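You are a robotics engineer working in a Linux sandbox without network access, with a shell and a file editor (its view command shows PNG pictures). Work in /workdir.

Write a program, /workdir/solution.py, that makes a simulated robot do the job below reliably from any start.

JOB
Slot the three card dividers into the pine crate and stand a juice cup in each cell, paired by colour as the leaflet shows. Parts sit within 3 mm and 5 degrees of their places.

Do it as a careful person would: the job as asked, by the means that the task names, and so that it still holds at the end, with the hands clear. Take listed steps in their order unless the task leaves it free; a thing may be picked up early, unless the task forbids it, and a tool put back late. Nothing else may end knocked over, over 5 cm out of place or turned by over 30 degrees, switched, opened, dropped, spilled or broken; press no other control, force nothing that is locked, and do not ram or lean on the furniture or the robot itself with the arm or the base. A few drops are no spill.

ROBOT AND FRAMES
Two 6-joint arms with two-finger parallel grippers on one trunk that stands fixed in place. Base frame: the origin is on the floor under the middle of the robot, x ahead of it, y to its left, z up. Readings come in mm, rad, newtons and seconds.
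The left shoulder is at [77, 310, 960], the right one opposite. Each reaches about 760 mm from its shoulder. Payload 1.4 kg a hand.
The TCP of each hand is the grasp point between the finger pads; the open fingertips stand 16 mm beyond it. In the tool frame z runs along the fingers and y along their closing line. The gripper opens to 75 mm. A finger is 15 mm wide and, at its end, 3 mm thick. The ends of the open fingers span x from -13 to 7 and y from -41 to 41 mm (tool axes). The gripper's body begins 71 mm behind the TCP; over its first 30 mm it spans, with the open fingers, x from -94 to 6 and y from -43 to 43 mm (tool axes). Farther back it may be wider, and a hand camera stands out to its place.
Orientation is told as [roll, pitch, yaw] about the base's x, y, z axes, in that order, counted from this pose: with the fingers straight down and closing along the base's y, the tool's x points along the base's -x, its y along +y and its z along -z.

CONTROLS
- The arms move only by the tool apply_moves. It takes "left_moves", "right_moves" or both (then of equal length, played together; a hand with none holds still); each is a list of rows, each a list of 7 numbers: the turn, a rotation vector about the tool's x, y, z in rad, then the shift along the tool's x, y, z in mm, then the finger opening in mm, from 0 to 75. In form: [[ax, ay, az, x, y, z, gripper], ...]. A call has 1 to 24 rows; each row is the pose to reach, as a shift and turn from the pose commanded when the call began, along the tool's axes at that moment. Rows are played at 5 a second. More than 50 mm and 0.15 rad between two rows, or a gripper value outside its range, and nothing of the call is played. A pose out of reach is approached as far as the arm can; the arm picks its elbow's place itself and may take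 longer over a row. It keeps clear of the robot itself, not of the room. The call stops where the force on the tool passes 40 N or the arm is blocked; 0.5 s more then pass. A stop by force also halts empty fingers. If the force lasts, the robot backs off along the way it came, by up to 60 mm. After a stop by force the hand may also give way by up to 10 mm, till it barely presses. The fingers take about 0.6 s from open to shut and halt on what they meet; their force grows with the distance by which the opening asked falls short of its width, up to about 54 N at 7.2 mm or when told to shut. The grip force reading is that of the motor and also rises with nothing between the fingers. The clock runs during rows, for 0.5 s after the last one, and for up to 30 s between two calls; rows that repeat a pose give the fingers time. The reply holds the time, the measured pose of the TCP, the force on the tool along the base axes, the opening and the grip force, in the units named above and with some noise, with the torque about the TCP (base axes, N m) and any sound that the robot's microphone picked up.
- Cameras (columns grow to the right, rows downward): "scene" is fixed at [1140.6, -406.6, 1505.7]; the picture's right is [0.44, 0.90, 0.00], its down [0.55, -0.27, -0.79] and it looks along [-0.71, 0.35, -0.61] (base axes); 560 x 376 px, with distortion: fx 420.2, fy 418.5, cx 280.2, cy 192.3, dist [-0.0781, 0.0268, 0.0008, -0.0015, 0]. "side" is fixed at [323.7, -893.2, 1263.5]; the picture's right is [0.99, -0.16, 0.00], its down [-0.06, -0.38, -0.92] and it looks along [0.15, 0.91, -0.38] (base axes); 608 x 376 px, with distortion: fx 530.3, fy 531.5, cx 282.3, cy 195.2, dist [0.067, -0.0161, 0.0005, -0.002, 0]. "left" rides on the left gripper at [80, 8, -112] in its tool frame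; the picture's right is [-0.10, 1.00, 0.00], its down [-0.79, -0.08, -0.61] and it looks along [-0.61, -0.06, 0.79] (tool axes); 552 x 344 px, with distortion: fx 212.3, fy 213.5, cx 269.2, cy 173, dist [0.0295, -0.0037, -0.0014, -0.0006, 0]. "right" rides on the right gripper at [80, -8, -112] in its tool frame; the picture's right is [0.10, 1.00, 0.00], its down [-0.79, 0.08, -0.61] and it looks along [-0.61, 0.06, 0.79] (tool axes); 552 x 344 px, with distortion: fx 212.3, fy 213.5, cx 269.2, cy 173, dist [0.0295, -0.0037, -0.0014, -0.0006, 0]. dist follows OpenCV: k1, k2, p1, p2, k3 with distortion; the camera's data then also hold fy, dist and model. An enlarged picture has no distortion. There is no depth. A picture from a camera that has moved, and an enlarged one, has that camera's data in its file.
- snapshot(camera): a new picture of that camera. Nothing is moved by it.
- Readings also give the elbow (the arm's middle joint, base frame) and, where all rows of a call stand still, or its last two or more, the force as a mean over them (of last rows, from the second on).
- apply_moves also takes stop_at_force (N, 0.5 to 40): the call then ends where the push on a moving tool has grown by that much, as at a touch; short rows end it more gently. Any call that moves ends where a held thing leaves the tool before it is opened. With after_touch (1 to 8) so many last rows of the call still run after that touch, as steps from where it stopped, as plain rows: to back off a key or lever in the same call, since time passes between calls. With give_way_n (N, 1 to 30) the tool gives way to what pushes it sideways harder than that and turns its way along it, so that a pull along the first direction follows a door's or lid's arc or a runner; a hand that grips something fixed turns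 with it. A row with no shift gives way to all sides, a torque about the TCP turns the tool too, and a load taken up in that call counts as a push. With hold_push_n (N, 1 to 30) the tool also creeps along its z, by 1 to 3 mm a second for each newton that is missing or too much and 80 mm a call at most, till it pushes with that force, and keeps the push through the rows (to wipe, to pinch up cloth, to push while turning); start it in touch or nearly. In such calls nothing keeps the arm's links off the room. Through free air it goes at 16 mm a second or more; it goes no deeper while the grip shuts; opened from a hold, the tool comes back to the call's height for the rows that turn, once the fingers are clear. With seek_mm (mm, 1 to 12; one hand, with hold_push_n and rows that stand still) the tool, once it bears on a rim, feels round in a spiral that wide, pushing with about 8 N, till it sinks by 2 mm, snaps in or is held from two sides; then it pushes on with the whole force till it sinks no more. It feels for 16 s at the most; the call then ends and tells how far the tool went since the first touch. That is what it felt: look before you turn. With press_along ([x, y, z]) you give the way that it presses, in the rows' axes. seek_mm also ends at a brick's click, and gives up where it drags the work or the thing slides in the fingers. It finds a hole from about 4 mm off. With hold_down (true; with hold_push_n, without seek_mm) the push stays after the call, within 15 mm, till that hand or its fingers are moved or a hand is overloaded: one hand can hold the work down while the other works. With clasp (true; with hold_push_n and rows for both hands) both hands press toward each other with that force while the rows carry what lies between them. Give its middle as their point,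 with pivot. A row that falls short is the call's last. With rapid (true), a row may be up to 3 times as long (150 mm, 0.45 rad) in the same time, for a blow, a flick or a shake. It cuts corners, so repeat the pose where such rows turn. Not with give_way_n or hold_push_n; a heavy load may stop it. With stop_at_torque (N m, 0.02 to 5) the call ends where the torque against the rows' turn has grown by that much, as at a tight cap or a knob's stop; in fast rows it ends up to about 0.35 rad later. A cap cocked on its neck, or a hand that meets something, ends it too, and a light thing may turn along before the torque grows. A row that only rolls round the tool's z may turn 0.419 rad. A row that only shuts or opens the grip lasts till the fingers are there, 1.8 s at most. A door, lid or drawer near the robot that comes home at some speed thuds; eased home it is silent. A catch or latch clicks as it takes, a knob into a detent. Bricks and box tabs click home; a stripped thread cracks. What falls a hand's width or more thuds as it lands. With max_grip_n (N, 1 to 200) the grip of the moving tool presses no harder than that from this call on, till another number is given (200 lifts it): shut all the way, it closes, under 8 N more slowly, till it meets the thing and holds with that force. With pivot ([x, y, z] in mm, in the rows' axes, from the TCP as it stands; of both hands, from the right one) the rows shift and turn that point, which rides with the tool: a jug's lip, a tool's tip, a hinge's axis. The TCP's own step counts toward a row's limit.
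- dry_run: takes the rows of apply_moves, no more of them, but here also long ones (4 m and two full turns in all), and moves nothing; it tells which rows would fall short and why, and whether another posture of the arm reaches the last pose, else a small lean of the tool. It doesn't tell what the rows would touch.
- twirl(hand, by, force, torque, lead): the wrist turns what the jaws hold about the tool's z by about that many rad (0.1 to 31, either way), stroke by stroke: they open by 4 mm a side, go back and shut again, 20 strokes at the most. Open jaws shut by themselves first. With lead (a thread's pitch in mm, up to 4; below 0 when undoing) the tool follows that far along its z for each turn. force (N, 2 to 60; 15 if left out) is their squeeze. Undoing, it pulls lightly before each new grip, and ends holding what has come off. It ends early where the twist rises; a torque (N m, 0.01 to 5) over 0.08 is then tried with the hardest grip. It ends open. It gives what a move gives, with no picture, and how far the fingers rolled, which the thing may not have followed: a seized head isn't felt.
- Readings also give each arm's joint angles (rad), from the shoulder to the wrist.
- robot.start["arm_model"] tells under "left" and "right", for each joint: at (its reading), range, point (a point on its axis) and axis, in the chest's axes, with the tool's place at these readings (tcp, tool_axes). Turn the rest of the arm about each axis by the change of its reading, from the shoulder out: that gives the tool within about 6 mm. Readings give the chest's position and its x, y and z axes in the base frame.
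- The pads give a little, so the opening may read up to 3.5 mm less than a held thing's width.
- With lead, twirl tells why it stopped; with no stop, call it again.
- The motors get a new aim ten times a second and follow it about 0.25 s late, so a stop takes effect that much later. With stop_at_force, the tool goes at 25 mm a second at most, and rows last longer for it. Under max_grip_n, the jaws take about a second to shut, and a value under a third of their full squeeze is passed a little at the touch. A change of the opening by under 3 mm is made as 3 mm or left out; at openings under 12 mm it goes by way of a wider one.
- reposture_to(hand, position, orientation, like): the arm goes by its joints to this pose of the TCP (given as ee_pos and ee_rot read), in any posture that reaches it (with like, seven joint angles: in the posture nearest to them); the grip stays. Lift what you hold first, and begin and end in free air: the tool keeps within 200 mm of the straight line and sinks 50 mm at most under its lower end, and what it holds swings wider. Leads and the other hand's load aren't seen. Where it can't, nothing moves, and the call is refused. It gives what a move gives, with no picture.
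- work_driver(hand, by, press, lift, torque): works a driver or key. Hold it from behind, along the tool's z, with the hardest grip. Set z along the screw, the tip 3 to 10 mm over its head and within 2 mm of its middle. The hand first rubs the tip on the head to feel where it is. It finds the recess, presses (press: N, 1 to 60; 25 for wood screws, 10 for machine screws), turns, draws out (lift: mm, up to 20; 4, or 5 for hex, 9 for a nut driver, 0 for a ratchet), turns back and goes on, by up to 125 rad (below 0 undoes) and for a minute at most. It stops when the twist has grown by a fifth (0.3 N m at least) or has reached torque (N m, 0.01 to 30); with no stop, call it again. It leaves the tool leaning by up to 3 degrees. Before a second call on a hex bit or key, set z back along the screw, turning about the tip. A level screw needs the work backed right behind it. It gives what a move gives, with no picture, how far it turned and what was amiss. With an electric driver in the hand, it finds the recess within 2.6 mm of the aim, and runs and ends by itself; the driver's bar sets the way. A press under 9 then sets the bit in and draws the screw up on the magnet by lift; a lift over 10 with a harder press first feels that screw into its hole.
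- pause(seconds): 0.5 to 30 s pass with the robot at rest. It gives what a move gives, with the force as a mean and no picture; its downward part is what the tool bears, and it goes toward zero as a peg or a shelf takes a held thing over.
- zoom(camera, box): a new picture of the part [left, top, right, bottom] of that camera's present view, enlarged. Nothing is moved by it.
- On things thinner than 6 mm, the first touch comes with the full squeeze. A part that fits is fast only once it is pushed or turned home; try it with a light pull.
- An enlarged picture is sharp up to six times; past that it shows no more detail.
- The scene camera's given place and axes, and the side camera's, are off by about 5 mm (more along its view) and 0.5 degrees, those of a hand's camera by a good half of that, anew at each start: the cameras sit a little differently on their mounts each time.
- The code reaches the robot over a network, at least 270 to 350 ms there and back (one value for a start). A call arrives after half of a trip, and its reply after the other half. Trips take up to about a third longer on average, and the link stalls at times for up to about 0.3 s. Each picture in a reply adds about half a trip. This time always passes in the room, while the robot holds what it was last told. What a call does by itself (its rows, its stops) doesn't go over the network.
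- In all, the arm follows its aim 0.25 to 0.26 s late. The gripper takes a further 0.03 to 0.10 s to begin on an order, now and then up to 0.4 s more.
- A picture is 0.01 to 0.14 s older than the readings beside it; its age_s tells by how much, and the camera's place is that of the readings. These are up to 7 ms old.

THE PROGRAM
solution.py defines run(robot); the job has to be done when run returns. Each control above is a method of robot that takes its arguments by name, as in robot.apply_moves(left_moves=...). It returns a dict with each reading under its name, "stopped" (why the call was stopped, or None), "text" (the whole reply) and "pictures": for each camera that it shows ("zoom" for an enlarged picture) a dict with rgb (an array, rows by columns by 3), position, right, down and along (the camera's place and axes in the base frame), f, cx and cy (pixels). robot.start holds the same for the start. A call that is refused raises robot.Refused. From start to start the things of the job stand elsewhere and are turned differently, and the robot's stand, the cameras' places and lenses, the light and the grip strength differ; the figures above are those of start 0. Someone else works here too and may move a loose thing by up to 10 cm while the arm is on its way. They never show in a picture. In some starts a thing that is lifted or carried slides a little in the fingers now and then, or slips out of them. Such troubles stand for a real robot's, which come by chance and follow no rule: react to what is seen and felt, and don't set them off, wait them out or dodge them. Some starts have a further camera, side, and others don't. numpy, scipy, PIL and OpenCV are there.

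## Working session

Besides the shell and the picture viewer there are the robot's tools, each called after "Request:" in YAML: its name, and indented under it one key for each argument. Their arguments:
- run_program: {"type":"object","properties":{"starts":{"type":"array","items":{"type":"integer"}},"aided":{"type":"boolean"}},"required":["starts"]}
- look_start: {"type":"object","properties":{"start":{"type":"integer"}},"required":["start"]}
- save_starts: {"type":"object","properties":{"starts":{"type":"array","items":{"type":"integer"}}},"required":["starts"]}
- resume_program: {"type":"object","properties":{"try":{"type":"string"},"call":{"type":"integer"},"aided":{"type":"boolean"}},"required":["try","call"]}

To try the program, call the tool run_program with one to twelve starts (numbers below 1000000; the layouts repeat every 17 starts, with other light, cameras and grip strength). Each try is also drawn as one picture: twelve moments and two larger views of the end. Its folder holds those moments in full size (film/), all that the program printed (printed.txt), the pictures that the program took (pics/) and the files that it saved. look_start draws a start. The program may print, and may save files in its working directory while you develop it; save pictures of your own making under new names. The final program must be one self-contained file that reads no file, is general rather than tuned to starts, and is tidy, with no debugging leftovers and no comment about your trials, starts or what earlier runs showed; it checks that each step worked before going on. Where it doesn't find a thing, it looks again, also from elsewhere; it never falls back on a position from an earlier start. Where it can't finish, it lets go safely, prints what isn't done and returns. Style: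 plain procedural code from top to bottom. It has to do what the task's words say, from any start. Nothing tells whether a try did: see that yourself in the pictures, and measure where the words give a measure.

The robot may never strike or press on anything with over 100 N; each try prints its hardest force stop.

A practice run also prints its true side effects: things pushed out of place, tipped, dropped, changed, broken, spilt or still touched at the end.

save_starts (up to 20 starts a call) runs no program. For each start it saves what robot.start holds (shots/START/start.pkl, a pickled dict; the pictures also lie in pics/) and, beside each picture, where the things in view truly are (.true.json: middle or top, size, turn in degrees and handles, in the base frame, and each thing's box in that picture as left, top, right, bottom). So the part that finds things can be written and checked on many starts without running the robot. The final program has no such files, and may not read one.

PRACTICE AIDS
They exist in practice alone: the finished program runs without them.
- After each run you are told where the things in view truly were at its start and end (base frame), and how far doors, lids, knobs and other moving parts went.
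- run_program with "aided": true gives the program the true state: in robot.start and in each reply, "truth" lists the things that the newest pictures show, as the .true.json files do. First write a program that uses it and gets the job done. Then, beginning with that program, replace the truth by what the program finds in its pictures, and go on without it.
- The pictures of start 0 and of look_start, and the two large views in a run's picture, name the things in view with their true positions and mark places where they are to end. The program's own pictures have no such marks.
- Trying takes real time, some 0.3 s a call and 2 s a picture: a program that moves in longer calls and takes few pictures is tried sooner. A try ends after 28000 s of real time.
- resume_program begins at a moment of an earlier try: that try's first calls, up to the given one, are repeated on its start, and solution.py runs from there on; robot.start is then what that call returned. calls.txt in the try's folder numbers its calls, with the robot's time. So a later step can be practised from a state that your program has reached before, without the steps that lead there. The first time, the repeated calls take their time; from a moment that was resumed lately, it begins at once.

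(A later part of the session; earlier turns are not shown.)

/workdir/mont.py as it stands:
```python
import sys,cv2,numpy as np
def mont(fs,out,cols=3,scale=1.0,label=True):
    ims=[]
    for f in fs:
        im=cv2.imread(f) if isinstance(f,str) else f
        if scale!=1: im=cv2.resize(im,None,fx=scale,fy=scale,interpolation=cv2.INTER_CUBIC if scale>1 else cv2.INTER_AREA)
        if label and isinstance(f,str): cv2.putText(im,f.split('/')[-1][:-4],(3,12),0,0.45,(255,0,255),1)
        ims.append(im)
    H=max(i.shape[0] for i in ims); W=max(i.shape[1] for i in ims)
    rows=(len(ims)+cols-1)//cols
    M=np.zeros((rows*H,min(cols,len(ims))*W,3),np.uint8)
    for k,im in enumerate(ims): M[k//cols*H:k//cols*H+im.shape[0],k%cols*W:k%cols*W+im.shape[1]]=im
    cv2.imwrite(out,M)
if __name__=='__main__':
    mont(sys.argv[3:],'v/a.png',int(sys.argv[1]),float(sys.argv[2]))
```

```bash
cd /workdir && for s in 0 1 4; do echo "== $s"; sed -n '/DROP/,$p' runs/015_start$s/log.txt | grep -v '^      f' | cut -c1-230 | head -60; done
```

```text
== 0
DROP 0 board (525,454,824 y-69.8) holds False 0.0
insert_card c52 [0] t=151
recover_card c53 [0] t=153
    sight left dividers' board OK (468,433,740 y-69.8) tool(439,458,972 h-27 t6) slant[ 0.8 -0.8 -0. ] lift1.1
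    sight left dividers' board OK (468,433,740 y-69.9) tool(455,397,971 h63 t5) slant[ 0.7 -1.6 -0. ] lift2.4
    sight left dividers' board OK (468,436,740 y-70.2) tool(442,427,970 h18 t5) slant[ 1.4 -1.4  0. ] lift1.9
   spot_card merit 0.55 (525.5,457.1,746.2 r[  1.1   0.  -69.6])
   spot_card merit 0.55 (525.3,455.6,747.7 r[ -0.1  -2.1 -70.9])
   spot_card merit 0.52 (525.6,456.7,744.2 r[ -0.4   0.3 -70. ])
search_card dividers' board (525.5,457.1,746.2 r[  1.1   0.  -69.6]) lean 1 truth [([522.0, 456.0, 777.0], 0), ([409.0, 414.0, 777.0], 0), ([466.0, 435.0, 777.0], 0)] mid [525.2 456.6 777.2]
  plan_face 6.9 (525.5,457.1,746.2 r[  1.1   0.  -69.6]) grip(0,0,56 h0 t15)
    sight left card OK (527.1,456.1,748.0 r[  1.4  -0.4 -69.5]) tool(522,454,875 h-70 t15) slant[ 1.4 -1.4  0. ] lift1.9
    home c69 True miss[ 0.2  0.1  0.   1.  -0.4 -0.9] reach18
    sight left card OK (527.6,454.6,748.3 r[  1.3  -0.5 -69.6]) tool(526,454,837 h-69 t15) slant[ 1.4 -1.4  0. ] lift1.9
    home c70 True miss[ 0.4 -0.   0.1 -0.5 -0.5 -0.7] reach18
    sink c75 True miss[0.4 0.4 3.3] F[-0.5  0.3  1.1]
    sight left card OK (527.1,455.1,747.3 r[  1.2  -0.6 -69.5]) tool(527,454,807 h-69 t15) slant[ 1.4 -1.4  0. ] lift1.9
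    home c77 True miss[-0.2 -0.1  0.2 -0.   0.1  0.8] reach25
  jaws left 0.0 -> 2.6 c78 grip 22.3 F[0.7 1.1 0.6]
withdraw c78 100.0 holds True
insert_card c79 [0] t=258
    sight left crate OK (337,5,740 y-90.2) tool(333,6,874 h-90 t13) slant[ 1.8 -0.7 -0. ] lift0.8
    sight right crate OK (335,8,740 y-89.3) tool(237,-209,982 h65 t26) slant[-0.4  0.5 -0. ] lift2.6
  gauge (-3.1,-2.0,78.4 r[-0.7  1.2 -0.3]) grip(14.8,2.2,53.1 r[   0.1 -165.4   -0. ]) F[-2.   1.7  0.9] op2.6
lower_card c85 [0] t=296
    home c93 True miss[ 0.2  0.1  0.2  0.6 -0.2 -0.3] reach107
    sight left crate OK (337,5,740 y-90.3) tool(335,4,851 h-90 t15) slant[ 2.2 -0.9  0. ] lift0.5
    sight right crate OK (335,8,740 y-89.3) tool(237,-209,982 h65 t26) slant[-0.4  0.5 -0. ] lift2.6
  gauge (1.4,0.4,55.5 r[ 0.7 -0.2  0.3]) grip(14.2,2.3,53.4 r[   0.  -165.7    0. ]) F[ 1.4 -0.9  0.3] op2.6
    home c96 True miss[ 0.1 -0.2  0.3 -0.1  0.1  0.4] reach105
    sight left crate OK (338,6,740 y-90.2) tool(335,5,851 h-90 t14) slant[ 2.2 -0.8 -0. ] lift0.6
    sight right crate OK (335,8,740 y-89.4) tool(237,-209,982 h65 t26) slant[-0.4  0.5 -0. ] lift2.6
  gauge (-0.0,-0.8,56.0 r[0.  0.1 0.2]) grip(14.3,2.3,53.6 r[   0.  -165.6    0. ]) F[-0.7  0.4  0.6] op2.6
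    sink c103 True miss[-0.   0.1  0.3] F[0.  1.  1.7]
    sight left crate OK (339,6,740 y-90.1) tool(336,6,834 h-90 t14) slant[ 2.4 -1.1 -0. ] lift0.7
    sight right crate OK (335,8,740 y-89.4) tool(237,-209,982 h65 t26) slant[-0.3  0.5  0. ] lift2.5
  gauge (0.3,0.3,38.5 r[ 0.6 -0.4 -0.1]) grip(13.6,2.3,53.7 r[  -0.  -166.     0.2]) F[0.  1.  1.7] op2.6
    sink c113 True miss[-0.4 -0.6  0.2] F[-0.3 -0.5  1.6]
    sight left crate OK (338,5,740 y-90.2) tool(336,5,803 h-90 t14) slant[ 2.5 -1.1 -0. ] lift0.9
    sight right crate OK (335,8,740 y-89.4) tool(237,-209,982 h65 t26) slant[-0.4  0.5  0. ] lift2.5
  gauge (-0.0,0.5,7.4 r[ 0.2 -0.2 -0. ]) grip(13.3,2.2,53.9 r[  -0.1 -166.3    0.2]) F[-0.3 -0.5  1.6] op2.6
  jaws left 24.0 -> 24.5 c116 grip 0.0 F[-0.4 -1.1  1.8]
    sight left crate OK (337,5,740 y-90.3) tool(337,5,843 h-90 t14) slant[ 2.1 -0.9 -0. ] lift0.0
    sight right crate OK (335,8,740 y-89.4) tool(237,-209,982 h65 t26) slant[-0.4  0.5 -0. ] lift2.5
  inspect (-0.2,0.6,6.0 r[ 0.1 -0.2 -0.1])
fit_card c119 [1] t=408
take_card c119 [] t=408
    sight left dividers' board OK (472,435,740 y-69.2) tool(454,469,878 h-70 t16) slant[ 1.5 -0.9  0. ] lift1.0
    home c125 True miss[-0.2  0.6 -0.3  1.5  0.3 -0.3] reach69
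    sight left dividers' board OK (473,433,740 y-69.3) tool(460,467,837 h-70 t15) slant[ 1.4 -1.2  0. ] lift1.9
    home c126 True miss[ 0.3  0.4 -0.3 -0.7  0.5  1.1] reach67
    sink c131 True miss[ 0.2 -0.3  0.9] F[-1.6 -0.7  0.2]
    sight left dividers' board OK (472,434,740 y-69.3) tool(460,467,802 h-69 t15) slant[ 1.4 -1.1 -0. ] lift0.9
    home c133 True miss[-0.4 -0.2  0.2  0.1  1.  -0.8] reach76
  jaws left 0.0 -> 2.4 c134 grip 24.5 F[ 0.8 -0.4  0.8]
DROP 1 boardflat (469,432,838 y-70.7) holds False 0.0
insert_card c139 [1] t=476
recover_card c140 [1] t=478
    sight left dividers' board OK (467,434,740 y-70.0) tool(425,455,973 h-27 t4) slant[1.8 0.5 0. ] lift3.7
    sight left dividers' board OK (462,432,740 y-70.5) tool(446,387,971 h63 t3) slant[ 0.4  1.6 -0. ] lift5.9
== 1
DROP 0 table (247,234,846 y-77.3) holds False 0.0
insert_card c49 [0] t=146
recover_card c50 [0] t=148
    sight left crate OK (349,13,740 y-89.1) tool(226,280,973 h-64 t5) slant[1.1 3.1 0. ] lift-0.2
    sight left crate OK (343,11,740 y-89.3) tool(202,213,967 h26 t5) slant[0.2 2.9 0. ] lift-1.7
    sight left crate OK (346,13,740 y-89.1) tool(199,252,971 h-19 t5) slant[0.8 3.2 0. ] lift-0.2
   spot_card merit 0.53 (251.0,236.3,744.9 r[ 76.5 -61.2 -57.5])
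   spot_card merit 0.56 (250.8,236.2,743.0 r[ 73.8 -59.2 -59. ])
   spot_card merit 0.54 (251.1,236.3,744.4 r[ 76.7 -60.8 -57.9])
search_card crate (250.8,236.2,743.0 r[ 73.8 -59.2 -59. ]) lean 89 truth [([222.0, 229.0, 741.0], 90), ([363.0, 437.0, 777.0], 0), ([420.0, 456.0, 777.0], 0)] mid [220.7 229.  743.5]
  plan_edge 9.0 (222.5,221.2,743.1 r[  0.    0.  103.4]) grip(3,-0,23 h-180 t0)
    sight left card OK (222.5,215.5,740.9 r[  0.6  -0.3 103.4]) tool(222,223,863 h-77 t0) slant[0.8 3.2 0. ] lift-0.2
    home c63 True miss[ 0.1  0.2 -0.6  0.7 -0.4  1.7] reach71
    sight left card OK (222.5,214.7,740.6 r[  0.8  -0.4 103.3]) tool(223,217,820 h-77 t0) slant[0.8 3.2 0. ] lift-0.2
    home c65 True miss[ 0.1  0.3 -0.5 -0.  -0.8  0.7] reach73
    sink c68 False miss[ 0.7 -1.1 62.8] F[ 1.4  0.  -1.1]
  jaws left 75.0 -> 74.9 c69 grip 0.1 F[ 0.2  0.6 -2.2]
recover_card c70 [0] t=219
    sight left crate OK (349,13,740 y-89.1) tool(225,279,971 h-64 t5) slant[ 1.4  3.1 -0. ] lift1.2
    sight left crate OK (342,11,740 y-89.4) tool(202,212,967 h26 t4) slant[ 0.2  2.9 -0. ] lift-1.9
    sight left crate OK (346,13,740 y-89.2) tool(200,252,971 h-19 t4) slant[ 0.8  3.1 -0. ] lift-0.8
   spot_card merit 0.53 (250.4,236.0,744.7 r[ 75.4 -60.5 -57.9])
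   spot_card merit 0.52 (250.3,235.9,745.5 r[ 75.3 -61.3 -57.2])
   spot_card merit 0.53 (250.3,236.0,745.1 r[ 75.6 -60.8 -57.7])
search_card crate (250.4,236.0,744.7 r[ 75.4 -60.5 -57.9]) lean 91 truth [([222.0, 229.0, 741.0], 90), ([363.0, 437.0, 777.0], 0), ([420.0, 456.0, 777.0], 0)] mid [220.2 228.7 744.1]
  plan_edge 9.0 (222.1,220.9,743.6 r[  0.    0.  103.6]) grip(3,-0,23 h-180 t0)
    sight left card OK (222.9,215.6,740.6 r[  1.1   0.  103.6]) tool(221,224,862 h-77 t0) slant[ 0.8  3.1 -0. ] lift-0.8
    home c83 True miss[ 0.1  0.3 -0.7  0.8  0.9 -0.5] reach75
    sight left card OK (222.7,214.7,740.1 r[  1.4   0.1 103.3]) tool(222,217,818 h-77 t1) slant[ 0.8  3.1 -0. ] lift-0.8
    home c84 True miss[ 0.2  0.3 -0.4 -0.5  1.1 -0.4] reach76
    sink c87 False miss[ 2.9 -2.7 56.5] F[ 0.9  1.3 -1.5]
  jaws left 75.0 -> 74.9 c88 grip 0.0 F[-0.2  0.5 -0.9]
recover_card c89 [0] t=293
    sight left crate OK (349,14,740 y-89.0) tool(226,280,971 h-64 t5) slant[ 1.4  3.  -0. ] lift0.5
    sight left crate OK (344,12,740 y-89.1) tool(202,213,967 h25 t4) slant[0.1 3.  0. ] lift-1.6
    sight left crate OK (346,13,740 y-89.2) tool(199,251,971 h-19 t5) slant[0.8 3.2 0. ] lift-0.1
   spot_card merit 0.55 (250.7,235.6,743.7 r[ 74.7 -60.1 -58.6])
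   spot_card merit 0.55 (250.7,235.6,743.4 r[ 74.6 -59.9 -58.7])
   spot_card merit 0.54 (250.7,235.7,745.0 r[ 76.1 -61.4 -57.5])
search_card crate (250.7,235.6,743.4 r[ 74.6 -59.9 -58.7]) lean 90 truth [([222.0, 229.0, 741.0], 90), ([363.0, 437.0, 777.0], 0), ([420.0, 456.0, 777.0], 0)] mid [220.5 228.5 743.4]
  plan_edge 9.0 (222.3,220.7,743.5 r[  0.    0.  103.3]) grip(3,-0,23 h-180 t0)
    sight left card OK (222.5,215.0,741.9 r[  0.5  -0.1 103.3]) tool(221,222,862 h-77 t0) slant[0.8 3.2 0. ] lift-0.1
    home c102 True miss[-0.1  0.1 -0.6  0.3  0.1  0.8] reach71
    sight left card OK (222.5,214.8,741.2 r[  0.9  -0.2 103.3]) tool(222,218,820 h-77 t1) slant[0.8 3.2 0. ] lift-0.1
    home c103 True miss[-0.   0.3 -0.5 -0.7  0.1  1.2] reach73
    sink c106 False miss[ 2.2 -2.  59.1] F[ 0.2 -0.2 -1.5]
  jaws left 75.0 -> 74.9 c107 grip 0.0 F[-0.2  0.6 -1.6]
recover_card c108 [0] t=370
    sight left crate OK (347,11,740 y-89.4) tool(224,279,971 h-64 t4) slant[1.4 3.1 0. ] lift0.9
    sight left crate OK (344,12,740 y-89.2) tool(201,213,967 h26 t4) slant[0.2 2.9 0. ] lift-1.5
    sight left crate OK (346,14,740 y-89.1) tool(199,252,971 h-19 t5) slant[0.8 3.1 0. ] lift-0.4
   spot_card merit 0.55 (250.7,236.5,743.4 r[ 75.6 -59.5 -59. ])
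   spot_card merit 0.58 (250.6,236.5,742.7 r[ 73.8 -58.6 -59.5])
   spot_card merit 0.54 (250.6,236.5,744.5 r[ 76.  -61.  -57.6])
search_card crate (250.6,236.5,742.7 r[ 73.8 -58.6 -59.5]) lean 89 truth [([222.0, 229.0, 741.0], 90), ([363.0, 437.0, 777.0], 0), ([420.0, 456.0, 777.0], 0)] mid [220.4 229.2 743.4]
  plan_edge 9.0 (222.3,221.5,742.7 r[  0.    0.  103.5]) grip(3,-0,23 h-180 t0)
    sight left card OK (222.4,215.1,740.7 r[ -0.1  -0.1 103.3]) tool(221,224,862 h-77 t0) slant[0.8 3.1 0. ] lift-0.4
    home c123 True miss[-0.1  0.  -0.3  1.2  0.5  0.1] reach68
    sight left card OK (223.0,214.8,740.4 r[ -0.1  -0.4 103.3]) tool(222,217,818 h-77 t0) slant[0.8 3.1 0. ] lift-0.4
    home c124 True miss[-0.3  0.1 -0.1  0.3  0.4 -0.1] reach69
== 4
DROP 0 boardflat (553,257,838 y-96.9) holds False 0.0
insert_card c81 [0] t=241
recover_card c82 [0] t=243
    sight left dividers' board OK (479,272,740 y-103.0) tool(477,297,970 h-50 t6) slant[-1.5 -0.3 -0. ] lift2.7
    sight left dividers' board OK (481,277,740 y-102.9) tool(497,256,971 h2 t7) slant[-0.9 -0.7  0. ] lift4.5
    sight left dividers' board OK (481,278,740 y-103.0) tool(474,265,968 h-5 t5) slant[-0.7 -0.6  0. ] lift2.1
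   spot_card merit 0.51 (557.7,260.0,746.3 r[-63.3  70.2 -77.3])
   spot_card merit 0.45 (553.6,260.1,746.9 r[-61.9  68.2 -77.3])
   spot_card merit 0.45 (553.2,258.1,748.2 r[-60.1  69.2 -73.5])
search_card dividers' board (557.7,260.0,746.3 r[-63.3  70.2 -77.3]) lean 85 truth [([583.0, 255.0, 745.0], 95), ([417.0, 287.0, 777.0], 0), ([476.0, 275.0, 777.0], 0)] mid [588.4 256.4 748.9]
  plan_edge -12.9 (589.3,264.3,746.2 r[ -0.   -0.  -96.8]) grip(3,-0,23 h-180 t0)
recover_card c91 [0] t=279
    sight left dividers' board OK (480,276,740 y-103.0) tool(500,281,971 h-30 t6) slant[-0.6 -0.2 -0. ] lift4.3
    sight left dividers' board OK (480,277,740 y-103.1) tool(473,232,969 h40 t5) slant[-1.  -0.8 -0. ] lift3.8
    sight left dividers' board OK (480,278,740 y-103.1) tool(468,265,969 h-5 t5) slant[-0.7 -0.5  0. ] lift2.2
   spot_card merit 0.44 (554.3,257.3,745.6 r[-62.5  69.8 -71.3])
   spot_card merit 0.47 (554.8,257.8,744.8 r[-64.2  69.6 -74.3])
   spot_card merit 0.44 (554.7,257.6,744.8 r[-62.9  68.4 -74.7])
search_card dividers' board (554.8,257.8,744.8 r[-64.2  69.6 -74.3]) lean 86 truth [([583.0, 255.0, 745.0], 95), ([417.0, 287.0, 777.0], 0), ([476.0, 275.0, 777.0], 0)] mid [585.6 255.4 746.9]
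  plan_edge -12.3 (581.4,200.6,744.6 r[ -0.   -0.  -94.5]) grip(-6,0,22 h0 t12)
recover_card c100 [0] t=330
    sight left dividers' board OK (481,277,740 y-103.1) tool(498,283,972 h-30 t6) slant[-0.5 -0.5 -0. ] lift3.6
    sight left dividers' board OK (481,276,740 y-103.0) tool(500,265,970 h-10 t7) slant[-0.9 -0.7  0. ] lift4.8
    sight left dividers' board OK (481,276,740 y-103.1) tool(473,265,967 h-5 t5) slant[-0.8 -0.6 -0. ] lift2.3
   spot_card merit 0.52 (557.5,257.6,746.9 r[-62.6  70.5 -76.1])
   spot_card merit 0.48 (555.4,256.5,750.9 r[-61.9  71.9 -72.1])
   spot_card merit 0.47 (553.5,257.0,748.1 r[-61.1  69.6 -74.6])
search_card dividers' board (557.5,257.6,746.9 r[-62.6  70.5 -76.1]) lean 85 truth [([583.0, 255.0, 745.0], 95), ([417.0, 287.0, 777.0], 0), ([476.0, 275.0, 777.0], 0)] mid [588.2 254.1 749.4]
  plan_edge -13.2 (589.1,262.1,747.0 r[ -0.   -0.  -96.5]) grip(3,-0,23 h-180 t0)
recover_card c109 [0] t=372
    sight left dividers' board OK (481,277,740 y-103.1) tool(496,281,968 h-28 t5) slant[-0.5 -0.5 -0. ] lift3.1
    sight left dividers' board OK (482,277,740 y-103.1) tool(499,262,968 h-6 t6) slant[-0.7 -0.7 -0. ] lift3.5
    sight left dividers' board OK (481,277,740 y-103.0) tool(475,265,968 h-5 t5) slant[-0.8 -0.7  0. ] lift2.2
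   spot_card merit 0.45 (553.8,258.5,747.1 r[-60.9  68.8 -75. ])
   spot_card merit 0.44 (555.4,257.9,747.4 r[-63.6  70.1 -73.1])
   spot_card merit 0.46 (551.2,257.6,752.8 r[-60.5  71.2 -70.1])
search_card dividers' board (551.2,257.6,752.8 r[-60.5  71.2 -70.1]) lean 86 truth [([583.0, 255.0, 745.0], 95), ([417.0, 287.0, 777.0], 0), ([476.0, 275.0, 777.0], 0)] mid [582.1 255.4 755. ]
  plan_edge -12.8 (577.6,183.9,746.1 r[ -0.  -0. -94.]) grip(-6,0,22 h0 t12)
recover_card c118 [0] t=417
    sight left dividers' board OK (481,277,740 y-103.0) tool(497,281,972 h-28 t6) slant[-0.5 -0.5  0. ] lift3.6
    sight left dividers' board OK (481,276,740 y-103.1) tool(501,262,970 h-6 t7) slant[-0.9 -0.6 -0. ] lift4.8
    sight left dividers' board OK (480,276,740 y-103.2) tool(474,264,967 h-5 t5) slant[-0.9 -0.5 -0. ] lift2.1
   spot_card merit 0.49 (556.1,257.3,748.3 r[-63.1  71.4 -74.9])
   spot_card merit 0.50 (555.4,256.7,749.6 r[-63.4  73.1 -72. ])
   spot_card merit 0.50 (555.6,256.9,749.3 r[-63.1  72.4 -73.2])
search_card dividers' board (555.4,256.7,749.6 r[-63.4  73.1 -72. ]) lean 88 truth [([583.0, 255.0, 745.0], 95), ([417.0, 287.0, 777.0], 0), ([476.0, 275.0, 777.0], 0)] mid [586.3 253.8 750.5]
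  plan_edge -13.3 (581.2,199.1,747.0 r[ -0.   -0.  -95.4]) grip(-6,0,22 h0 t12)
recover_card c127 [0] t=464
    sight left dividers' board OK (481,277,740 y-103.0) tool(499,284,970 h-31 t6) slant[-0.5 -0.4  0. ] lift3.4
    sight left dividers' board OK (481,277,740 y-103.0) tool(500,266,968 h-11 t6) slant[-0.9 -0.5 -0. ] lift4.1
    sight left dividers' board OK (481,277,740 y-103.0) tool(474,264,968 h-5 t5) slant[-0.9 -0.6  0. ] lift2.4
   spot_card merit 0.49 (553.8,258.6,746.4 r[-63.2  70.3 -75.3])
   spot_card merit 0.45 (555.0,258.4,746.7 r[-65.3  70.7 -74.9])
   spot_card merit 0.48 (554.4,257.4,753.1 r[-61.5  72.6 -69.9])
search_card dividers' board (553.8,258.6,746.4 r[-63.2  70.3 -75.3]) lean 86 truth [([583.0, 255.0, 745.0], 95), ([417.0, 287.0, 777.0], 0), ([476.0, 275.0, 777.0], 0)] mid [584.5 255.6 748.7]
  plan_edge -13.1 (590.0,310.3,746.8 r[ -0.   -0.  -95.7]) grip(6,-0,22 h-180 t12)
recover_card c136 [0] t=508
    sight left dividers' board OK (480,277,740 y-103.0) tool(500,283,969 h-31 t6) slant[-0.5 -0.3  0. ] lift3.5
    sight left dividers' board OK (480,278,740 y-103.1) tool(473,232,969 h40 t5) slant[-0.9 -0.9 -0. ] lift3.2
    sight left dividers' board OK (480,277,740 y-103.2) tool(469,265,969 h-5 t5) slant[-0.6 -0.6  0. ] lift2.2
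```

```bash
cd /workdir && ls runs/015_start1 | grep -v '^f[0-9]' ; sed -n '62,70p' runs/015_start1/calls.txt | cut -c1-400; grep -n 'STOP\|!!' runs/015_start1/log.txt | head; echo; sed -n '/DROP 1/,$p' runs/015_start0/log.txt | grep -v '^      f' | cut -c1-210 | sed -n 5,70p
```

```text
calls.txt
film
film.png
log.txt
pics
printed.txt
solution.py
62 134.2 s zoom
63 137.0 s apply_moves
64 137.4 s zoom
65 139.1 s apply_moves
66 140.4 s apply_moves
67 141.4 s apply_moves
68 143.2 s apply_moves
69 144.7 s apply_moves
70 148.1 s apply_moves
38:   !!  48 heard: thud

    sight left dividers' board OK (462,432,740 y-70.5) tool(446,387,971 h63 t3) slant[ 0.4  1.6 -0. ] lift5.9
    sight left dividers' board OK (464,434,740 y-69.9) tool(421,417,969 h18 t6) slant[ 1.2  1.3 -0. ] lift4.2
   spot_card merit 0.52 (465.2,442.6,762.2 r[ 63.8 -46.4 -58.8])
   spot_card merit 0.65 (463.7,442.2,765.8 r[ 70.8 -50.9 -56.2])
   spot_card merit 0.66 (464.2,442.4,764.0 r[ 67.6 -48.6 -57.4])
search_card dividers' board (464.2,442.4,764.0 r[ 67.6 -48.6 -57.4]) lean 79 truth [([335.0, 3.0, 777.0], 0), ([413.0, 416.0, 777.0], 4), ([442.0, 433.0, 767.0], 83)] mid [435.6 432.2 769.9]
  plan_edge 0.9 (443.1,411.5,764.4 r[  0.    0.  109.7]) grip(3,-0,23 h-180 t0)
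    sight left card OK (446.7,410.4,763.7 r[  0.7  -1.7 109.6]) tool(442,414,884 h-70 t0) slant[ 1.2  1.3 -0. ] lift4.2
    home c155 True miss[-0.3 -0.2 -0.8 -1.1 -0.5 -0.2] reach108
    sight left card OK (448.4,411.1,764.0 r[  1.2  -2.4 109.8]) tool(446,412,842 h-71 t2) slant[ 1.2  1.3 -0. ] lift4.2
    home c157 True miss[-0.4  0.5 -0.5 -0.5  0.7 -0.4] reach107
    sink c165 True miss[-0.2  0.1  0.5] F[-0.1  0.3  1.4]
    sight left card OK (449.7,415.3,764.1 r[  1.   -1.6 110. ]) tool(447,414,788 h-70 t2) slant[ 1.2  1.3 -0. ] lift4.2
    home c168 True miss[ 0.3 -0.1  0.2  0.2 -0.1 -0.4] reach116
  feel_down c168 (448.8,417.4,786.7 r[-102.5 -147.    -2.6]) F[-2.5 -0.1 -0.2]
  felt c179 (449.6,417.8,771.2 r[-102.8 -146.9   -2.7]) F[ 0.  -0.7  0.8]
  jaws left 0.0 -> 64.0 c180 grip 6.1 F[2.6 0.3 4.4]
withdraw c180 100.0 holds True
hand_over c181 [1] t=648
  plan_face 10.0 (340.0,-65.0,885.0 r[ 0.  0. 30.]) grip(-36,0,56 h0 t15)
    sight right card FAILED (340.0,-65.0,885.0 r[ 0.  0. 30.]) tool(334,-143,1001 h65 t15) slant[-0.4  0.5 -0. ] lift2.5
  jaws right 32.0 -> 31.7 c188 grip 0.0 F[-1.7 -0.6 -0.8]
  jaws left 0.0 -> 62.6 c190 grip 5.0 F[-1.3  1.8  1.5]
    sight right card FAILED (340.0,-65.0,885.0 r[ 0.  0. 30.]) tool(334,-144,1009 h65 t15) slant[-0.4  0.5 -0. ] lift2.5
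  jaws right 32.0 -> 32.2 c194 grip 0.0 F[1.1 0.8 0.7]
  jaws left 0.0 -> 62.2 c196 grip 2.7 F[-0.6  1.1  0.5]
    sight right card FAILED (340.0,-65.0,885.0 r[ 0.  0. 30.]) tool(334,-143,1020 h65 t15) slant[-0.4  0.5 -0. ] lift2.5
  jaws right 32.0 -> 32.2 c200 grip 0.1 F[ 0.  -1.1  0. ]
  jaws left 0.0 -> 62.2 c202 grip 2.6 F[-1.1  0.6  2.4]
    sight right card FAILED (340.0,-65.0,885.0 r[ 0.  0. 30.]) tool(333,-144,1030 h65 t15) slant[-0.4  0.5 -0. ] lift2.5
  jaws right 32.0 -> 31.8 c206 grip 0.0 F[-0.4 -0.3 -1.4]
  jaws left 0.0 -> 62.1 c208 grip 1.9 F[-0.5  1.   1.6]
  jaws right 45.8 -> 45.8 c209 grip 0.1 F[-0.6 -0.3 -2.4]
    sink c226 False miss[-0.5  0.6 11.9] F[ 0.5 -1.4  9. ]
  jaws left 68.9 -> 69.0 c227 grip 0.0 F[ 1.5 -0.4  1.3]
end t=875 calls 230 fits 52
```

```bash
cd /workdir && sed -n '/hand_over/,$p' runs/015_start0/log.txt | grep '^      f' | head; ls runs/015_start0/ | tail -30 | tr '\n' ' '; ls runs/015_start0/pics | tail -12 | tr '\n' ' '; for s in 2 3 5 9 14; do echo "== $s"; grep -E '^(KINDS|DROP|search_card|hand_over|slide|regain|take_again|  plan_edge|  plan_face|  felt|end|   !!)|False|FAILED' runs/015_start$s/log.txt | cut -c1-150; done
```

```text
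      f49 c187 m0.37 col0.00 n99 d[-1.7 -3.8  1. ][11.5 -6.2  2.9]
      f50 c193 m0.33 col0.00 n98 d[-1.8 -4.1  0.2][11.8 -8.   3.3]
      f51 c199 m0.33 col0.00 n94 d[-2.  -4.5  1. ][11.9 -6.5  3.5]
      f52 c205 m0.33 col0.00 n93 d[-2.3 -4.4  1.2][11.6 -7.9  3.7]
f035.jpg f036.jpg f037.jpg f038.jpg f039.jpg f040.jpg f040.pkl f041.jpg f042.jpg f042.pkl f043.jpg f044.jpg f045.jpg f046.jpg f047.jpg f048.jpg f049.jpg f049.pkl f050.jpg f050.pkl f051.jpg f051.pkl f052.jpg f052.pkl film film.png log.txt pics printed.txt solution.py 188_zoom.json 188_zoom.png 199_zoom.json 199_zoom.png 222_zoom.json 222_zoom.png 228_zoom.json 228_zoom.png 235_zoom.json 235_zoom.png 241_zoom.json 241_zoom.png == 2
KINDS [np.str_('crate'), np.str_('none'), np.str_('boardflat')]
slide c10 right crate grip(72,-71,50 h-180 t15) (340,0,740 y-90.0)
slide done True
slide c39 left dividers' board grip(54,-60,28 h-180 t15) (491,294,740 y-113.1)
slide done True
DROP 0 crate (315,-18,838 y-94.7) holds False 0.0
search_card crate (313.6,-11.1,769.8 r[  9.9  12.3 -93.6]) lean 14 truth [([310.0, -12.0, 800.0], 14), ([439.0, 320.0, 777.0], 0), ([497.0, 302.0, 777
  plan_face 10.0 (313.6,-11.1,769.8 r[  9.9  12.3 -93.6]) grip(0,0,56 h0 t15)
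DROP 2 boardflat (414,326,839 y72.7) holds False 0.0
search_card dividers' board (414.4,325.1,749.5 r[-84.1 -53.1  44.9]) lean 96 truth [([347.0, -15.0, 777.0], 0), ([384.0, 337.0, 745.0], 95), ([348.0, 
  plan_edge 0.9 (397.2,359.0,744.0 r[ 0.   0.  62.3]) grip(-6,0,22 h0 t12)
  felt c271 (381.8,353.3,765.8 r[-88.4 148.3  10.5]) F[-5.7  2.5 22.2]
search_card dividers' board (415.9,325.1,749.9 r[-85.4 -53.7  46.3]) lean 97 truth [([347.0, -15.0, 777.0], 0), ([385.0, 338.0, 745.0], 95), ([348.0, 
  plan_edge 0.9 (398.1,358.5,742.7 r[ 0.   0.  63.5]) grip(-6,0,22 h0 t12)
  felt c310 (380.5,354.2,762.9 r[-89.5 147.1  13. ]) F[-7.8  3.5 32.7]
search_card dividers' board (411.7,326.9,744.3 r[-78.1 -54.   54.5]) lean 90 truth [([347.0, -15.0, 777.0], 0), ([380.0, 338.0, 741.0], 90), ([348.0, 
  plan_edge -2.7 (375.0,316.9,744.3 r[ 0.   0.  69.8]) grip(3,-0,23 h-180 t0)
  felt c343 (379.6,310.9,764.8 r[147.4 102.8   0.7]) F[-1.5 -2.3 11.3]
search_card dividers' board (412.7,329.3,744.2 r[-77.2 -53.5  54.7]) lean 89 truth [([347.0, -15.0, 777.0], 0), ([380.0, 338.0, 741.0], 90), ([348.0, 
  plan_edge -2.7 (391.2,360.7,744.0 r[ 0.   0.  69.8]) grip(-3,0,23 h0 t0)
  felt c376 (374.9,358.2,759.5 r[ 102.9 -147.3   -0.4]) F[3.6 1.3 7.8]
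hand_over c378 [2] t=1296
  plan_face 9.3 (340.0,-65.0,885.0 r[11.5  4.2 39.9]) grip(36,0,56 h0 t15)
take_again c442 [] t=1556
take_again c496 [] t=1754
    sink c542 False miss[-0.9 -2.1 43.1] F[-3.4 -2.2  4.3]
slide c581 left dividers' board grip(-48,-60,28 h-180 t15) (576,292,740 y-113.1)
slide done True
end t=2168 calls 611 fits 181
== 3
KINDS [np.str_('crate'), np.str_('board'), np.str_('none')]
slide c9 left crate grip(-72,-71,50 h0 t15) (340,0,740 y-90.0)
slide done True
DROP 0 crate (354,3,837 y-87.2) holds False 0.0
search_card crate (357.1,-2.5,768.6 r[-10.3 -11.4 -86.5]) lean 14 truth [([354.0, 9.0, 800.0], 14), ([338.0, 487.0, 777.0], 0), ([394.0, 510.0, 777.0]
  plan_face 10.0 (357.1,-2.5,768.6 r[-10.3 -11.4 -86.5]) grip(0,0,56 h0 t15)
DROP 1 board (390,509,825 y110.1) holds False 0.0
search_card dividers' board (393.1,511.7,764.6 r[56.5 80.5 87.3]) lean 86 truth [([357.0, 15.0, 777.0], 0), ([338.0, 487.0, 777.0], 0), ([422.0, 522.0
  plan_edge 9.0 (414.1,543.2,765.0 r[  0.    0.  -69.2]) grip(3,-0,23 h-180 t0)
  felt c184 (410.8,536.7,771.4 r[ 146.5 -102.4    1.4]) F[-1.7  0.2  1.4]
hand_over c186 [1] t=614
  plan_face 10.0 (340.0,-65.0,885.0 r[ 5.9  1.6 30. ]) grip(-36,0,56 h0 t15)
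   !! STOP 188 stopped in row 7 (left hand): the held thing left the tool; the comman [386.8, 208.6, 969.2] [264.9, -230.0, 1050.6] 39.5 74.9 
   !!  188 heard: thud
search_card crate (363.9,268.2,741.6 r[87.9  7.9  8.5]) lean 88 truth [([357.0, 15.0, 777.0], 0), ([338.0, 487.0, 777.0], 0), ([371.0, 238.0, 741.0], 
  plan_edge 9.0 (391.2,241.8,741.7 r[  -0.    -0.  -169.5]) grip(3,-0,23 h-180 t0)
  felt c219 (387.1,243.2,758.3 r[  16.7 -177.5   -0.9]) F[ 1.8 -0.2  9.4]
hand_over c221 [1] t=735
  plan_face 10.0 (340.0,-65.0,885.0 r[11.7  3.1 29.9]) grip(-36,0,56 h0 t15)
take_again c294 [] t=974
take_again c346 [] t=1115
take_again c399 [] t=1259
end t=1698 calls 530 fits 157
== 5
KINDS [np.str_('none'), np.str_('board'), np.str_('table')]
slide c10 left crate grip(-106,-37,50 h90 t35) (340,0,740 y-90.0)
slide done False
slide c22 right crate grip(106,-37,50 h90 t25) (340,0,740 y-90.0)
slide done True
slide c51 left dividers' board grip(54,-60,28 h-180 t15) (468,338,740 y-104.4)
slide done True
DROP 1 board (466,338,839 y74.7) holds False 0.0
search_card dividers' board (465.3,334.6,746.5 r[ 0.3  0.6 75. ]) lean 1 truth [([351.0, -1.0, 777.0], 0), ([407.0, 349.0, 777.0], 0), ([465.0, 333.0,
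  plan_face 10.0 (465.3,334.6,746.5 r[ 0.3  0.6 75. ]) grip(-36,0,56 h0 t15)
   !!  250 heard: thud
DROP 2 table (319,314,850 y69.8) holds False 0.0
search_card dividers' board (301.1,286.0,744.6 r[64.  63.2 70. ]) lean 83 truth [([351.0, -1.0, 777.0], 0), ([332.0, 279.0, 745.0], 84), ([351.0, -36.
  plan_edge 6.2 (330.0,237.0,745.7 r[ -0.  -0. -92.]) grip(-3,0,23 h0 t0)
  felt c288 (336.1,247.3,764.0 r[-128.1 -123.5   -2.4]) F[-2.  -1.6  8.3]
hand_over c290 [2] t=991
  plan_face 7.0 (340.0,-65.0,885.0 r[ 0.  0. 40.]) grip(36,0,56 h0 t15)
take_again c357 [] t=1242
take_again c411 [] t=1444
slide c462 left dividers' board grip(-48,-60,28 h-180 t15) (567,348,740 y-104.4)
slide done True
end t=1714 calls 491 fits 136
== 9
KINDS [np.str_('board'), np.str_('crate'), np.str_('none')]
slide c9 left crate grip(-72,-71,50 h0 t15) (340,0,740 y-90.0)
slide done True
DROP 0 board (478,545,813 y-63.1) holds False 0.0
search_card dividers' board (480.1,549.1,746.1 r[ -0.6   0.4 -63.4]) lean 1 truth [([478.0, 541.0, 777.0], 1), ([370.0, 489.0, 777.0], 0), ([424.0, 51
  plan_face 9.8 (480.1,549.1,746.1 r[  0.5   0.7 116.6]) grip(0,0,56 h0 t15)
DROP 1 crate (350,-16,838 y2.7) holds False 0.0
search_card crate (338.9,-16.7,780.5 r[ 0.  12.6  2.9]) lean 13 truth [([352.0, 24.0, 777.0], 0), ([371.0, 490.0, 777.0], 0), ([346.0, -11.0, 810.0], 
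  plan_face 10.0 (338.9,-16.7,780.5 r[ 0.  12.6  2.9]) grip(-36,0,56 h0 t15)
end t=965 calls 271 fits 78
== 14
KINDS [np.str_('none'), np.str_('boardflat'), np.str_('boardflat')]
slide c10 right crate grip(72,-71,50 h-180 t15) (340,0,740 y-90.0)
slide done True
slide c34 left dividers' board grip(48,-60,28 h0 t15) (488,295,740 y-98.7)
slide done True
DROP 1 boardflat (515,295,839 y-93.2) holds False 0.0
search_card dividers' board (504.3,300.1,748.6 r[-48.2  57.  -87.1]) lean 66 truth [([345.0, 3.0, 777.0], 0), ([433.0, 305.0, 777.0], 0), ([534.0, 296
  plan_edge 2.4 (528.7,273.6,748.9 r[  0.4  -0.5 -99.6]) grip(-3,0,23 h0 t0)
  felt c199 (532.5,281.0,762.5 r[-137.2 -116.3    0.8]) F[-0.2 -0.7  7.2]
hand_over c201 [1] t=641
  plan_face 8.0 (340.0,-65.0,885.0 r[ 0.  0. 40.]) grip(36,0,56 h0 t15)
   !! STOP 202 stopped in row 18 (left hand): the held thing left the tool; the comma [408.0, 189.5, 965.8] [264.2, -230.4, 1042.9] 34.9 74.9 
   !!  202 heard: thud
search_card dividers' board (426.5,166.9,744.9 r[-81.7  23.6 -22.7]) lean 84 truth [([345.0, 3.0, 777.0], 0), ([433.0, 306.0, 777.0], 0), ([442.0, 191
  plan_edge 9.0 (461.0,182.7,744.0 r[  0.   0. -30.]) grip(-3,0,23 h0 t0)
  felt c242 (457.2,181.8,762.0 r[ 46.2 173.7   1.7]) F[-2.3 -0.6  7.7]
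hand_over c244 [1] t=786
  plan_face 9.3 (340.0,-65.0,885.0 r[ 0.  0. 60.]) grip(36,0,56 h0 t15)
   !! STOP 246 stopped in row 3 (left hand): the held thing left the tool; the comman [384.7, 169.3, 974.3] [264.1, -230.3, 1042.8] 42.2 74.9 
   !!  246 heard: thud
search_card crate (376.6,139.2,743.3 r[-88.6  16.6 -16.5]) lean 90 truth [([345.0, 3.0, 777.0], 0), ([437.0, 325.0, 777.0], 0), ([390.0, 167.0, 741.0]
  plan_edge 4.7 (343.0,185.4,743.4 r[  0.    0.  -21.1]) grip(-6,0,22 h0 t12)
  felt c279 (337.8,184.7,757.8 r[ 31.1 165.5  -3.1]) F[-1.7  0.4 16.3]
search_card crate (377.5,139.4,743.5 r[-88.9  16.8 -16.3]) lean 90 truth [([345.0, 3.0, 777.0], 0), ([437.0, 325.0, 777.0], 0), ([390.0, 167.0, 741.0]
  plan_edge 4.7 (343.8,185.6,743.6 r[  0.    0.  -21.1]) grip(-6,0,22 h0 t12)
  felt c313 (337.2,184.5,758.1 r[ 31.2 165.2  -2.8]) F[ 0.7  1.5 12.3]
search_card crate (377.1,138.5,743.2 r[-88.4  16.8 -16.5]) lean 90 truth [([345.0, 3.0, 777.0], 0), ([437.0, 325.0, 777.0], 0), ([390.0, 167.0, 741.0]
  plan_edge 4.6 (343.7,184.9,743.4 r[  0.    0.  -21.3]) grip(-6,0,22 h0 t12)
  felt c346 (337.8,187.5,758.1 r[ 31.1 165.4  -3. ]) F[-0.5  0.2 13.8]
search_card crate (377.3,139.4,743.7 r[-89.4  16.6 -16.4]) lean 90 truth [([345.0, 3.0, 777.0], 0), ([437.0, 325.0, 777.0], 0), ([390.0, 167.0, 741.0]
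  plan_edge 4.6 (343.6,185.5,743.2 r[  0.   0. -21.]) grip(-6,0,22 h0 t12)
  felt c379 (338.6,186.1,758.5 r[ 31.2 165.1  -2.1]) F[-0.9  0.6  8.2]
hand_over c381 [1] t=1194
  plan_face 10.0 (340.0,-65.0,885.0 r[11.7  3.1 29.9]) grip(-36,0,56 h0 t15)
DROP 2 boardflat (417,303,839 y84.5) holds False 0.0
search_card dividers' board (416.4,326.2,750.9 r[-81.2 -64.3  55. ]) lean 98 truth [([345.0, 2.0, 777.0], 0), ([388.0, 334.0, 745.0], 96), ([346.0, -3
  plan_edge 6.1 (381.3,312.3,742.1 r[ 0.  0. 76.]) grip(3,-0,23 h-180 t0)
  felt c509 (382.2,318.2,763.6 r[-139.4 -109.7    2.5]) F[-4.1 -3.3 17.4]
search_card dividers' board (409.6,327.5,750.3 r[-81.3 -61.5  54.7]) lean 96 truth [([345.0, 2.0, 777.0], 0), ([381.0, 336.0, 745.0], 95), ([346.0, -3
  plan_edge -0.9 (386.0,357.1,743.4 r[ 0.   0.  74.1]) grip(-3,0,23 h0 t0)
  felt c540 (386.0,353.3,763.4 r[ 108.4 -143.     0.3]) F[-1.6  3.1 11.5]
search_card dividers' board (406.6,329.4,743.9 r[-75.9 -58.8  58.2]) lean 90 truth [([345.0, 2.0, 777.0], 0), ([377.0, 338.0, 741.0], 90), ([346.0, -3
  plan_edge -1.1 (384.6,368.2,743.5 r[ 0.   0.  75.5]) grip(-3,0,23 h0 t0)
  felt c571 (384.9,365.1,763.8 r[ 110.1 -141.7    0.1]) F[-1.5  1.2  7.3]
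search_card dividers' board (406.9,329.5,744.2 r[-77.3 -59.8  57.7]) lean 92 truth [([345.0, 2.0, 777.0], 0), ([377.0, 338.0, 741.0], 90), ([346.0, -3
  plan_edge -1.1 (384.9,368.2,741.9 r[ 0.   0.  75.5]) grip(-3,0,23 h0 t0)
  felt c604 (385.2,364.1,763.5 r[-110.2  142.3    0.3]) F[-2.5  3.4 15.4]
search_card dividers' board (408.5,329.0,744.7 r[-76.5 -61.1  57.6]) lean 92 truth [([345.0, 2.0, 777.0], 0), ([379.0, 337.0, 741.0], 90), ([346.0, -3
  plan_edge 0.2 (383.6,357.7,742.6 r[ 0.   0.  76.4]) grip(-3,0,23 h0 t0)
  felt c638 (383.7,355.2,764.7 r[ 109.3 -140.4   -1.9]) F[-2.1  2.3 15.5]
search_card dividers' board (404.2,330.3,744.4 r[-76.  -61.6  58.1]) lean 92 truth [([345.0, 2.0, 777.0], 0), ([374.0, 338.0, 741.0], 90), ([346.0, -3
  plan_edge -2.1 (369.1,315.8,741.7 r[ 0.   0.  77.1]) grip(3,-0,23 h-180 t0)
  felt c681 (363.4,321.8,751.3 r[-140.5 -111.9    2.1]) F[ 0.2 -6.8 32.3]
search_card dividers' board (404.4,330.0,744.1 r[-76.7 -60.1  59.4]) lean 92 truth [([345.0, 2.0, 777.0], 0), ([374.0, 338.0, 741.0], 90), ([346.0, -3
  plan_edge -2.0 (369.2,315.7,742.6 r[ 0.   0.  76.8]) grip(3,-0,23 h-180 t0)
  felt c721 (366.3,321.1,757.1 r[-139.2 -111.2    1.1]) F[-4.7 -2.  13.9]
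hand_over c723 [2] t=2222
  plan_face 10.0 (340.0,-65.0,885.0 r[11.5  4.2 39.9]) grip(-36,0,56 h0 t15)
slide c810 left dividers' board grip(48,-60,28 h0 t15) (573,294,740 y-98.7)
slide done True
end t=2529 calls 838 fits 206
```

```bash
cd /workdir && for s in 2 3 5 14; do echo "== $s"; grep -A3 -E '^  feel_down' runs/015_start$s/log.txt | grep -v '^--' | grep -v '^      f' | grep -v insert_card | cut -c1-110 | paste - - - - | sed 's/r\[[^]]*\]//g' | cut -c1-260; done; python3 mont.py 2 1.3 runs/015_start0/f048.jpg runs/015_start0/f049.jpg runs/015_start0/f052.jpg runs/015_start0/f047.jpg
```

```text
== 2
  feel_down c266 (381.5,353.7,766.1 ) F[-6.4  0.1 15.6]	  felt c271 (381.8,353.3,765.8 ) F[-5.7  2.5 22.2]	  jaws left 0.0 -> 46.2 c272 grip 3.4 F[-0.1 -0.1 15.9]	  feel_down c304 (382.2,354.5,766.5 ) F[-6.2  3.2 27.8]
  felt c310 (380.5,354.2,762.9 ) F[-7.8  3.5 32.7]	  jaws left 0.0 -> 40.8 c311 grip 7.1 F[-2.5 -0.2 27.8]	  feel_down c338 (379.6,310.1,766.2 ) F[-0.8 -0.2  0.9]	  felt c343 (379.6,310.9,764.8 ) F[-1.5 -2.3 11.3]
  jaws left 0.0 -> 0.0 c344 grip 1.2 F[-1.3 -0.2  0.1]	  feel_down c369 (375.7,358.2,764.3 ) F[ 0.6  0.4 -0.1]	  felt c376 (374.9,358.2,759.5 ) F[3.6 1.3 7.8]	  jaws left 0.0 -> 61.6 c377 grip 5.8 F[-0.4 -0.2  4.3]
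withdraw c377 100.0 holds True			
== 3
  feel_down c174 (410.1,537.3,786.0 ) F[0.9 1.2 1. ]	  felt c184 (410.8,536.7,771.4 ) F[-1.7  0.2  1.4]	  jaws left 0.0 -> 61.6 c185 grip 6.7 F[1.1 1.5 3.9]	withdraw c185 100.0 holds True
  feel_down c212 (387.4,243.3,763.1 ) F[0.8 0.  1.8]	  felt c219 (387.1,243.2,758.3 ) F[ 1.8 -0.2  9.4]	  jaws left 0.0 -> 61.6 c220 grip 6.6 F[-2.3  0.2  6.4]	withdraw c220 100.0 holds True
== 5
  feel_down c280 (335.8,246.3,769.7 ) F[ 0.6  0.8 -0.7]	  felt c288 (336.1,247.3,764.0 ) F[-2.  -1.6  8.3]	  jaws left 0.0 -> 61.6 c289 grip 6.1 F[ 1.2 -2.8  5.8]	withdraw c289 100.0 holds True
== 14
  feel_down c190 (531.6,280.5,770.5 ) F[-5.2  0.7  0.3]	  felt c199 (532.5,281.0,762.5 ) F[-0.2 -0.7  7.2]	  jaws left 0.0 -> 57.0 c200 grip 7.1 F[-0.1 -1.3  5.1]	withdraw c200 100.0 holds True
  feel_down c232 (455.9,181.6,764.8 ) F[ 1.6 -0.3 -1.7]	  felt c242 (457.2,181.8,762.0 ) F[-2.3 -0.6  7.7]	  jaws left 0.0 -> 61.4 c243 grip 6.4 F[-2.2  0.2  6.2]	withdraw c243 100.0 holds True
  feel_down c270 (337.5,184.8,763.4 ) F[-0.6 -0.2  1.9]	  felt c279 (337.8,184.7,757.8 ) F[-1.7  0.4 16.3]	  jaws left 0.0 -> 72.3 c280 grip 5.3 F[-2.4  1.1 13. ]	  feel_down c304 (337.1,184.8,764.5 ) F[-2.2  1.3  1.2]
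  felt c313 (337.2,184.5,758.1 ) F[ 0.7  1.5 12.3]	  jaws left 0.0 -> 72.6 c314 grip 4.3 F[-1.5  1.1  9. ]	  feel_down c339 (338.4,186.8,763.5 ) F[-0.3  0.1  1.7]	  felt c346 (337.8,187.5,758.1 ) F[-0.5  0.2 13.8]
  jaws left 0.0 -> 72.3 c347 grip 4.2 F[-0.5  0.3 11. ]	  feel_down c374 (339.1,186.6,762.8 ) F[-1.9 -0.4  1.2]	  felt c379 (338.6,186.1,758.5 ) F[-0.9  0.6  8.2]	  jaws left 0.0 -> 61.4 c380 grip 7.6 F[-2.2  1.2  3.9]
withdraw c380 100.0 holds True	  feel_down c504 (382.2,317.5,764.0 ) F[-3.5  1.3  9.6]	  felt c509 (382.2,318.2,763.6 ) F[-4.1 -3.3 17.4]	  jaws left 0.0 -> 35.2 c510 grip 2.8 F[ 1.3 -1.8 12.1]
  feel_down c534 (386.3,354.4,766.1 ) F[-0.8 -0.2  1.3]	  felt c540 (386.0,353.3,763.4 ) F[-1.6  3.1 11.5]	  jaws left 0.0 -> 42.9 c541 grip 4.7 F[-0.4 -0.6  6.6]	  feel_down c566 (384.6,365.6,765.3 ) F[-2.7 -0.6  0.6]
  felt c571 (384.9,365.1,763.8 ) F[-1.5  1.2  7.3]	  jaws left 0.0 -> 0.0 c572 grip 0.1 F[-0.9  0.3  0.6]	  feel_down c597 (385.2,364.5,765.3 ) F[0.9 0.5 6.4]	  felt c604 (385.2,364.1,763.5 ) F[-2.5  3.4 15.4]
  jaws left 0.0 -> 0.0 c605 grip 9.3 F[-0.3  1.1  6.2]	  feel_down c633 (384.0,355.0,765.2 ) F[-2.8  1.2 10.7]	  felt c638 (383.7,355.2,764.7 ) F[-2.1  2.3 15.5]	  jaws left 0.0 -> 0.0 c639 grip 0.6 F[-0.1 -0.4  2.4]
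  feel_down c668 (368.3,321.0,763.2 ) F[-2.7 -0.5  0.2]	  felt c681 (363.4,321.8,751.3 ) F[ 0.2 -6.8 32.3]	  jaws left 0.0 -> 73.0 c682 grip 6.9 F[-2.  -5.7 32.3]	  feel_down c712 (368.3,321.0,763.1 ) F[-1.2  0.3  0.4]
  felt c721 (366.3,321.1,757.1 ) F[-4.7 -2.  13.9]	  jaws left 0.0 -> 61.4 c722 grip 7.1 F[-1.5 -0.8  6.8]	withdraw c722 100.0 holds True	
```

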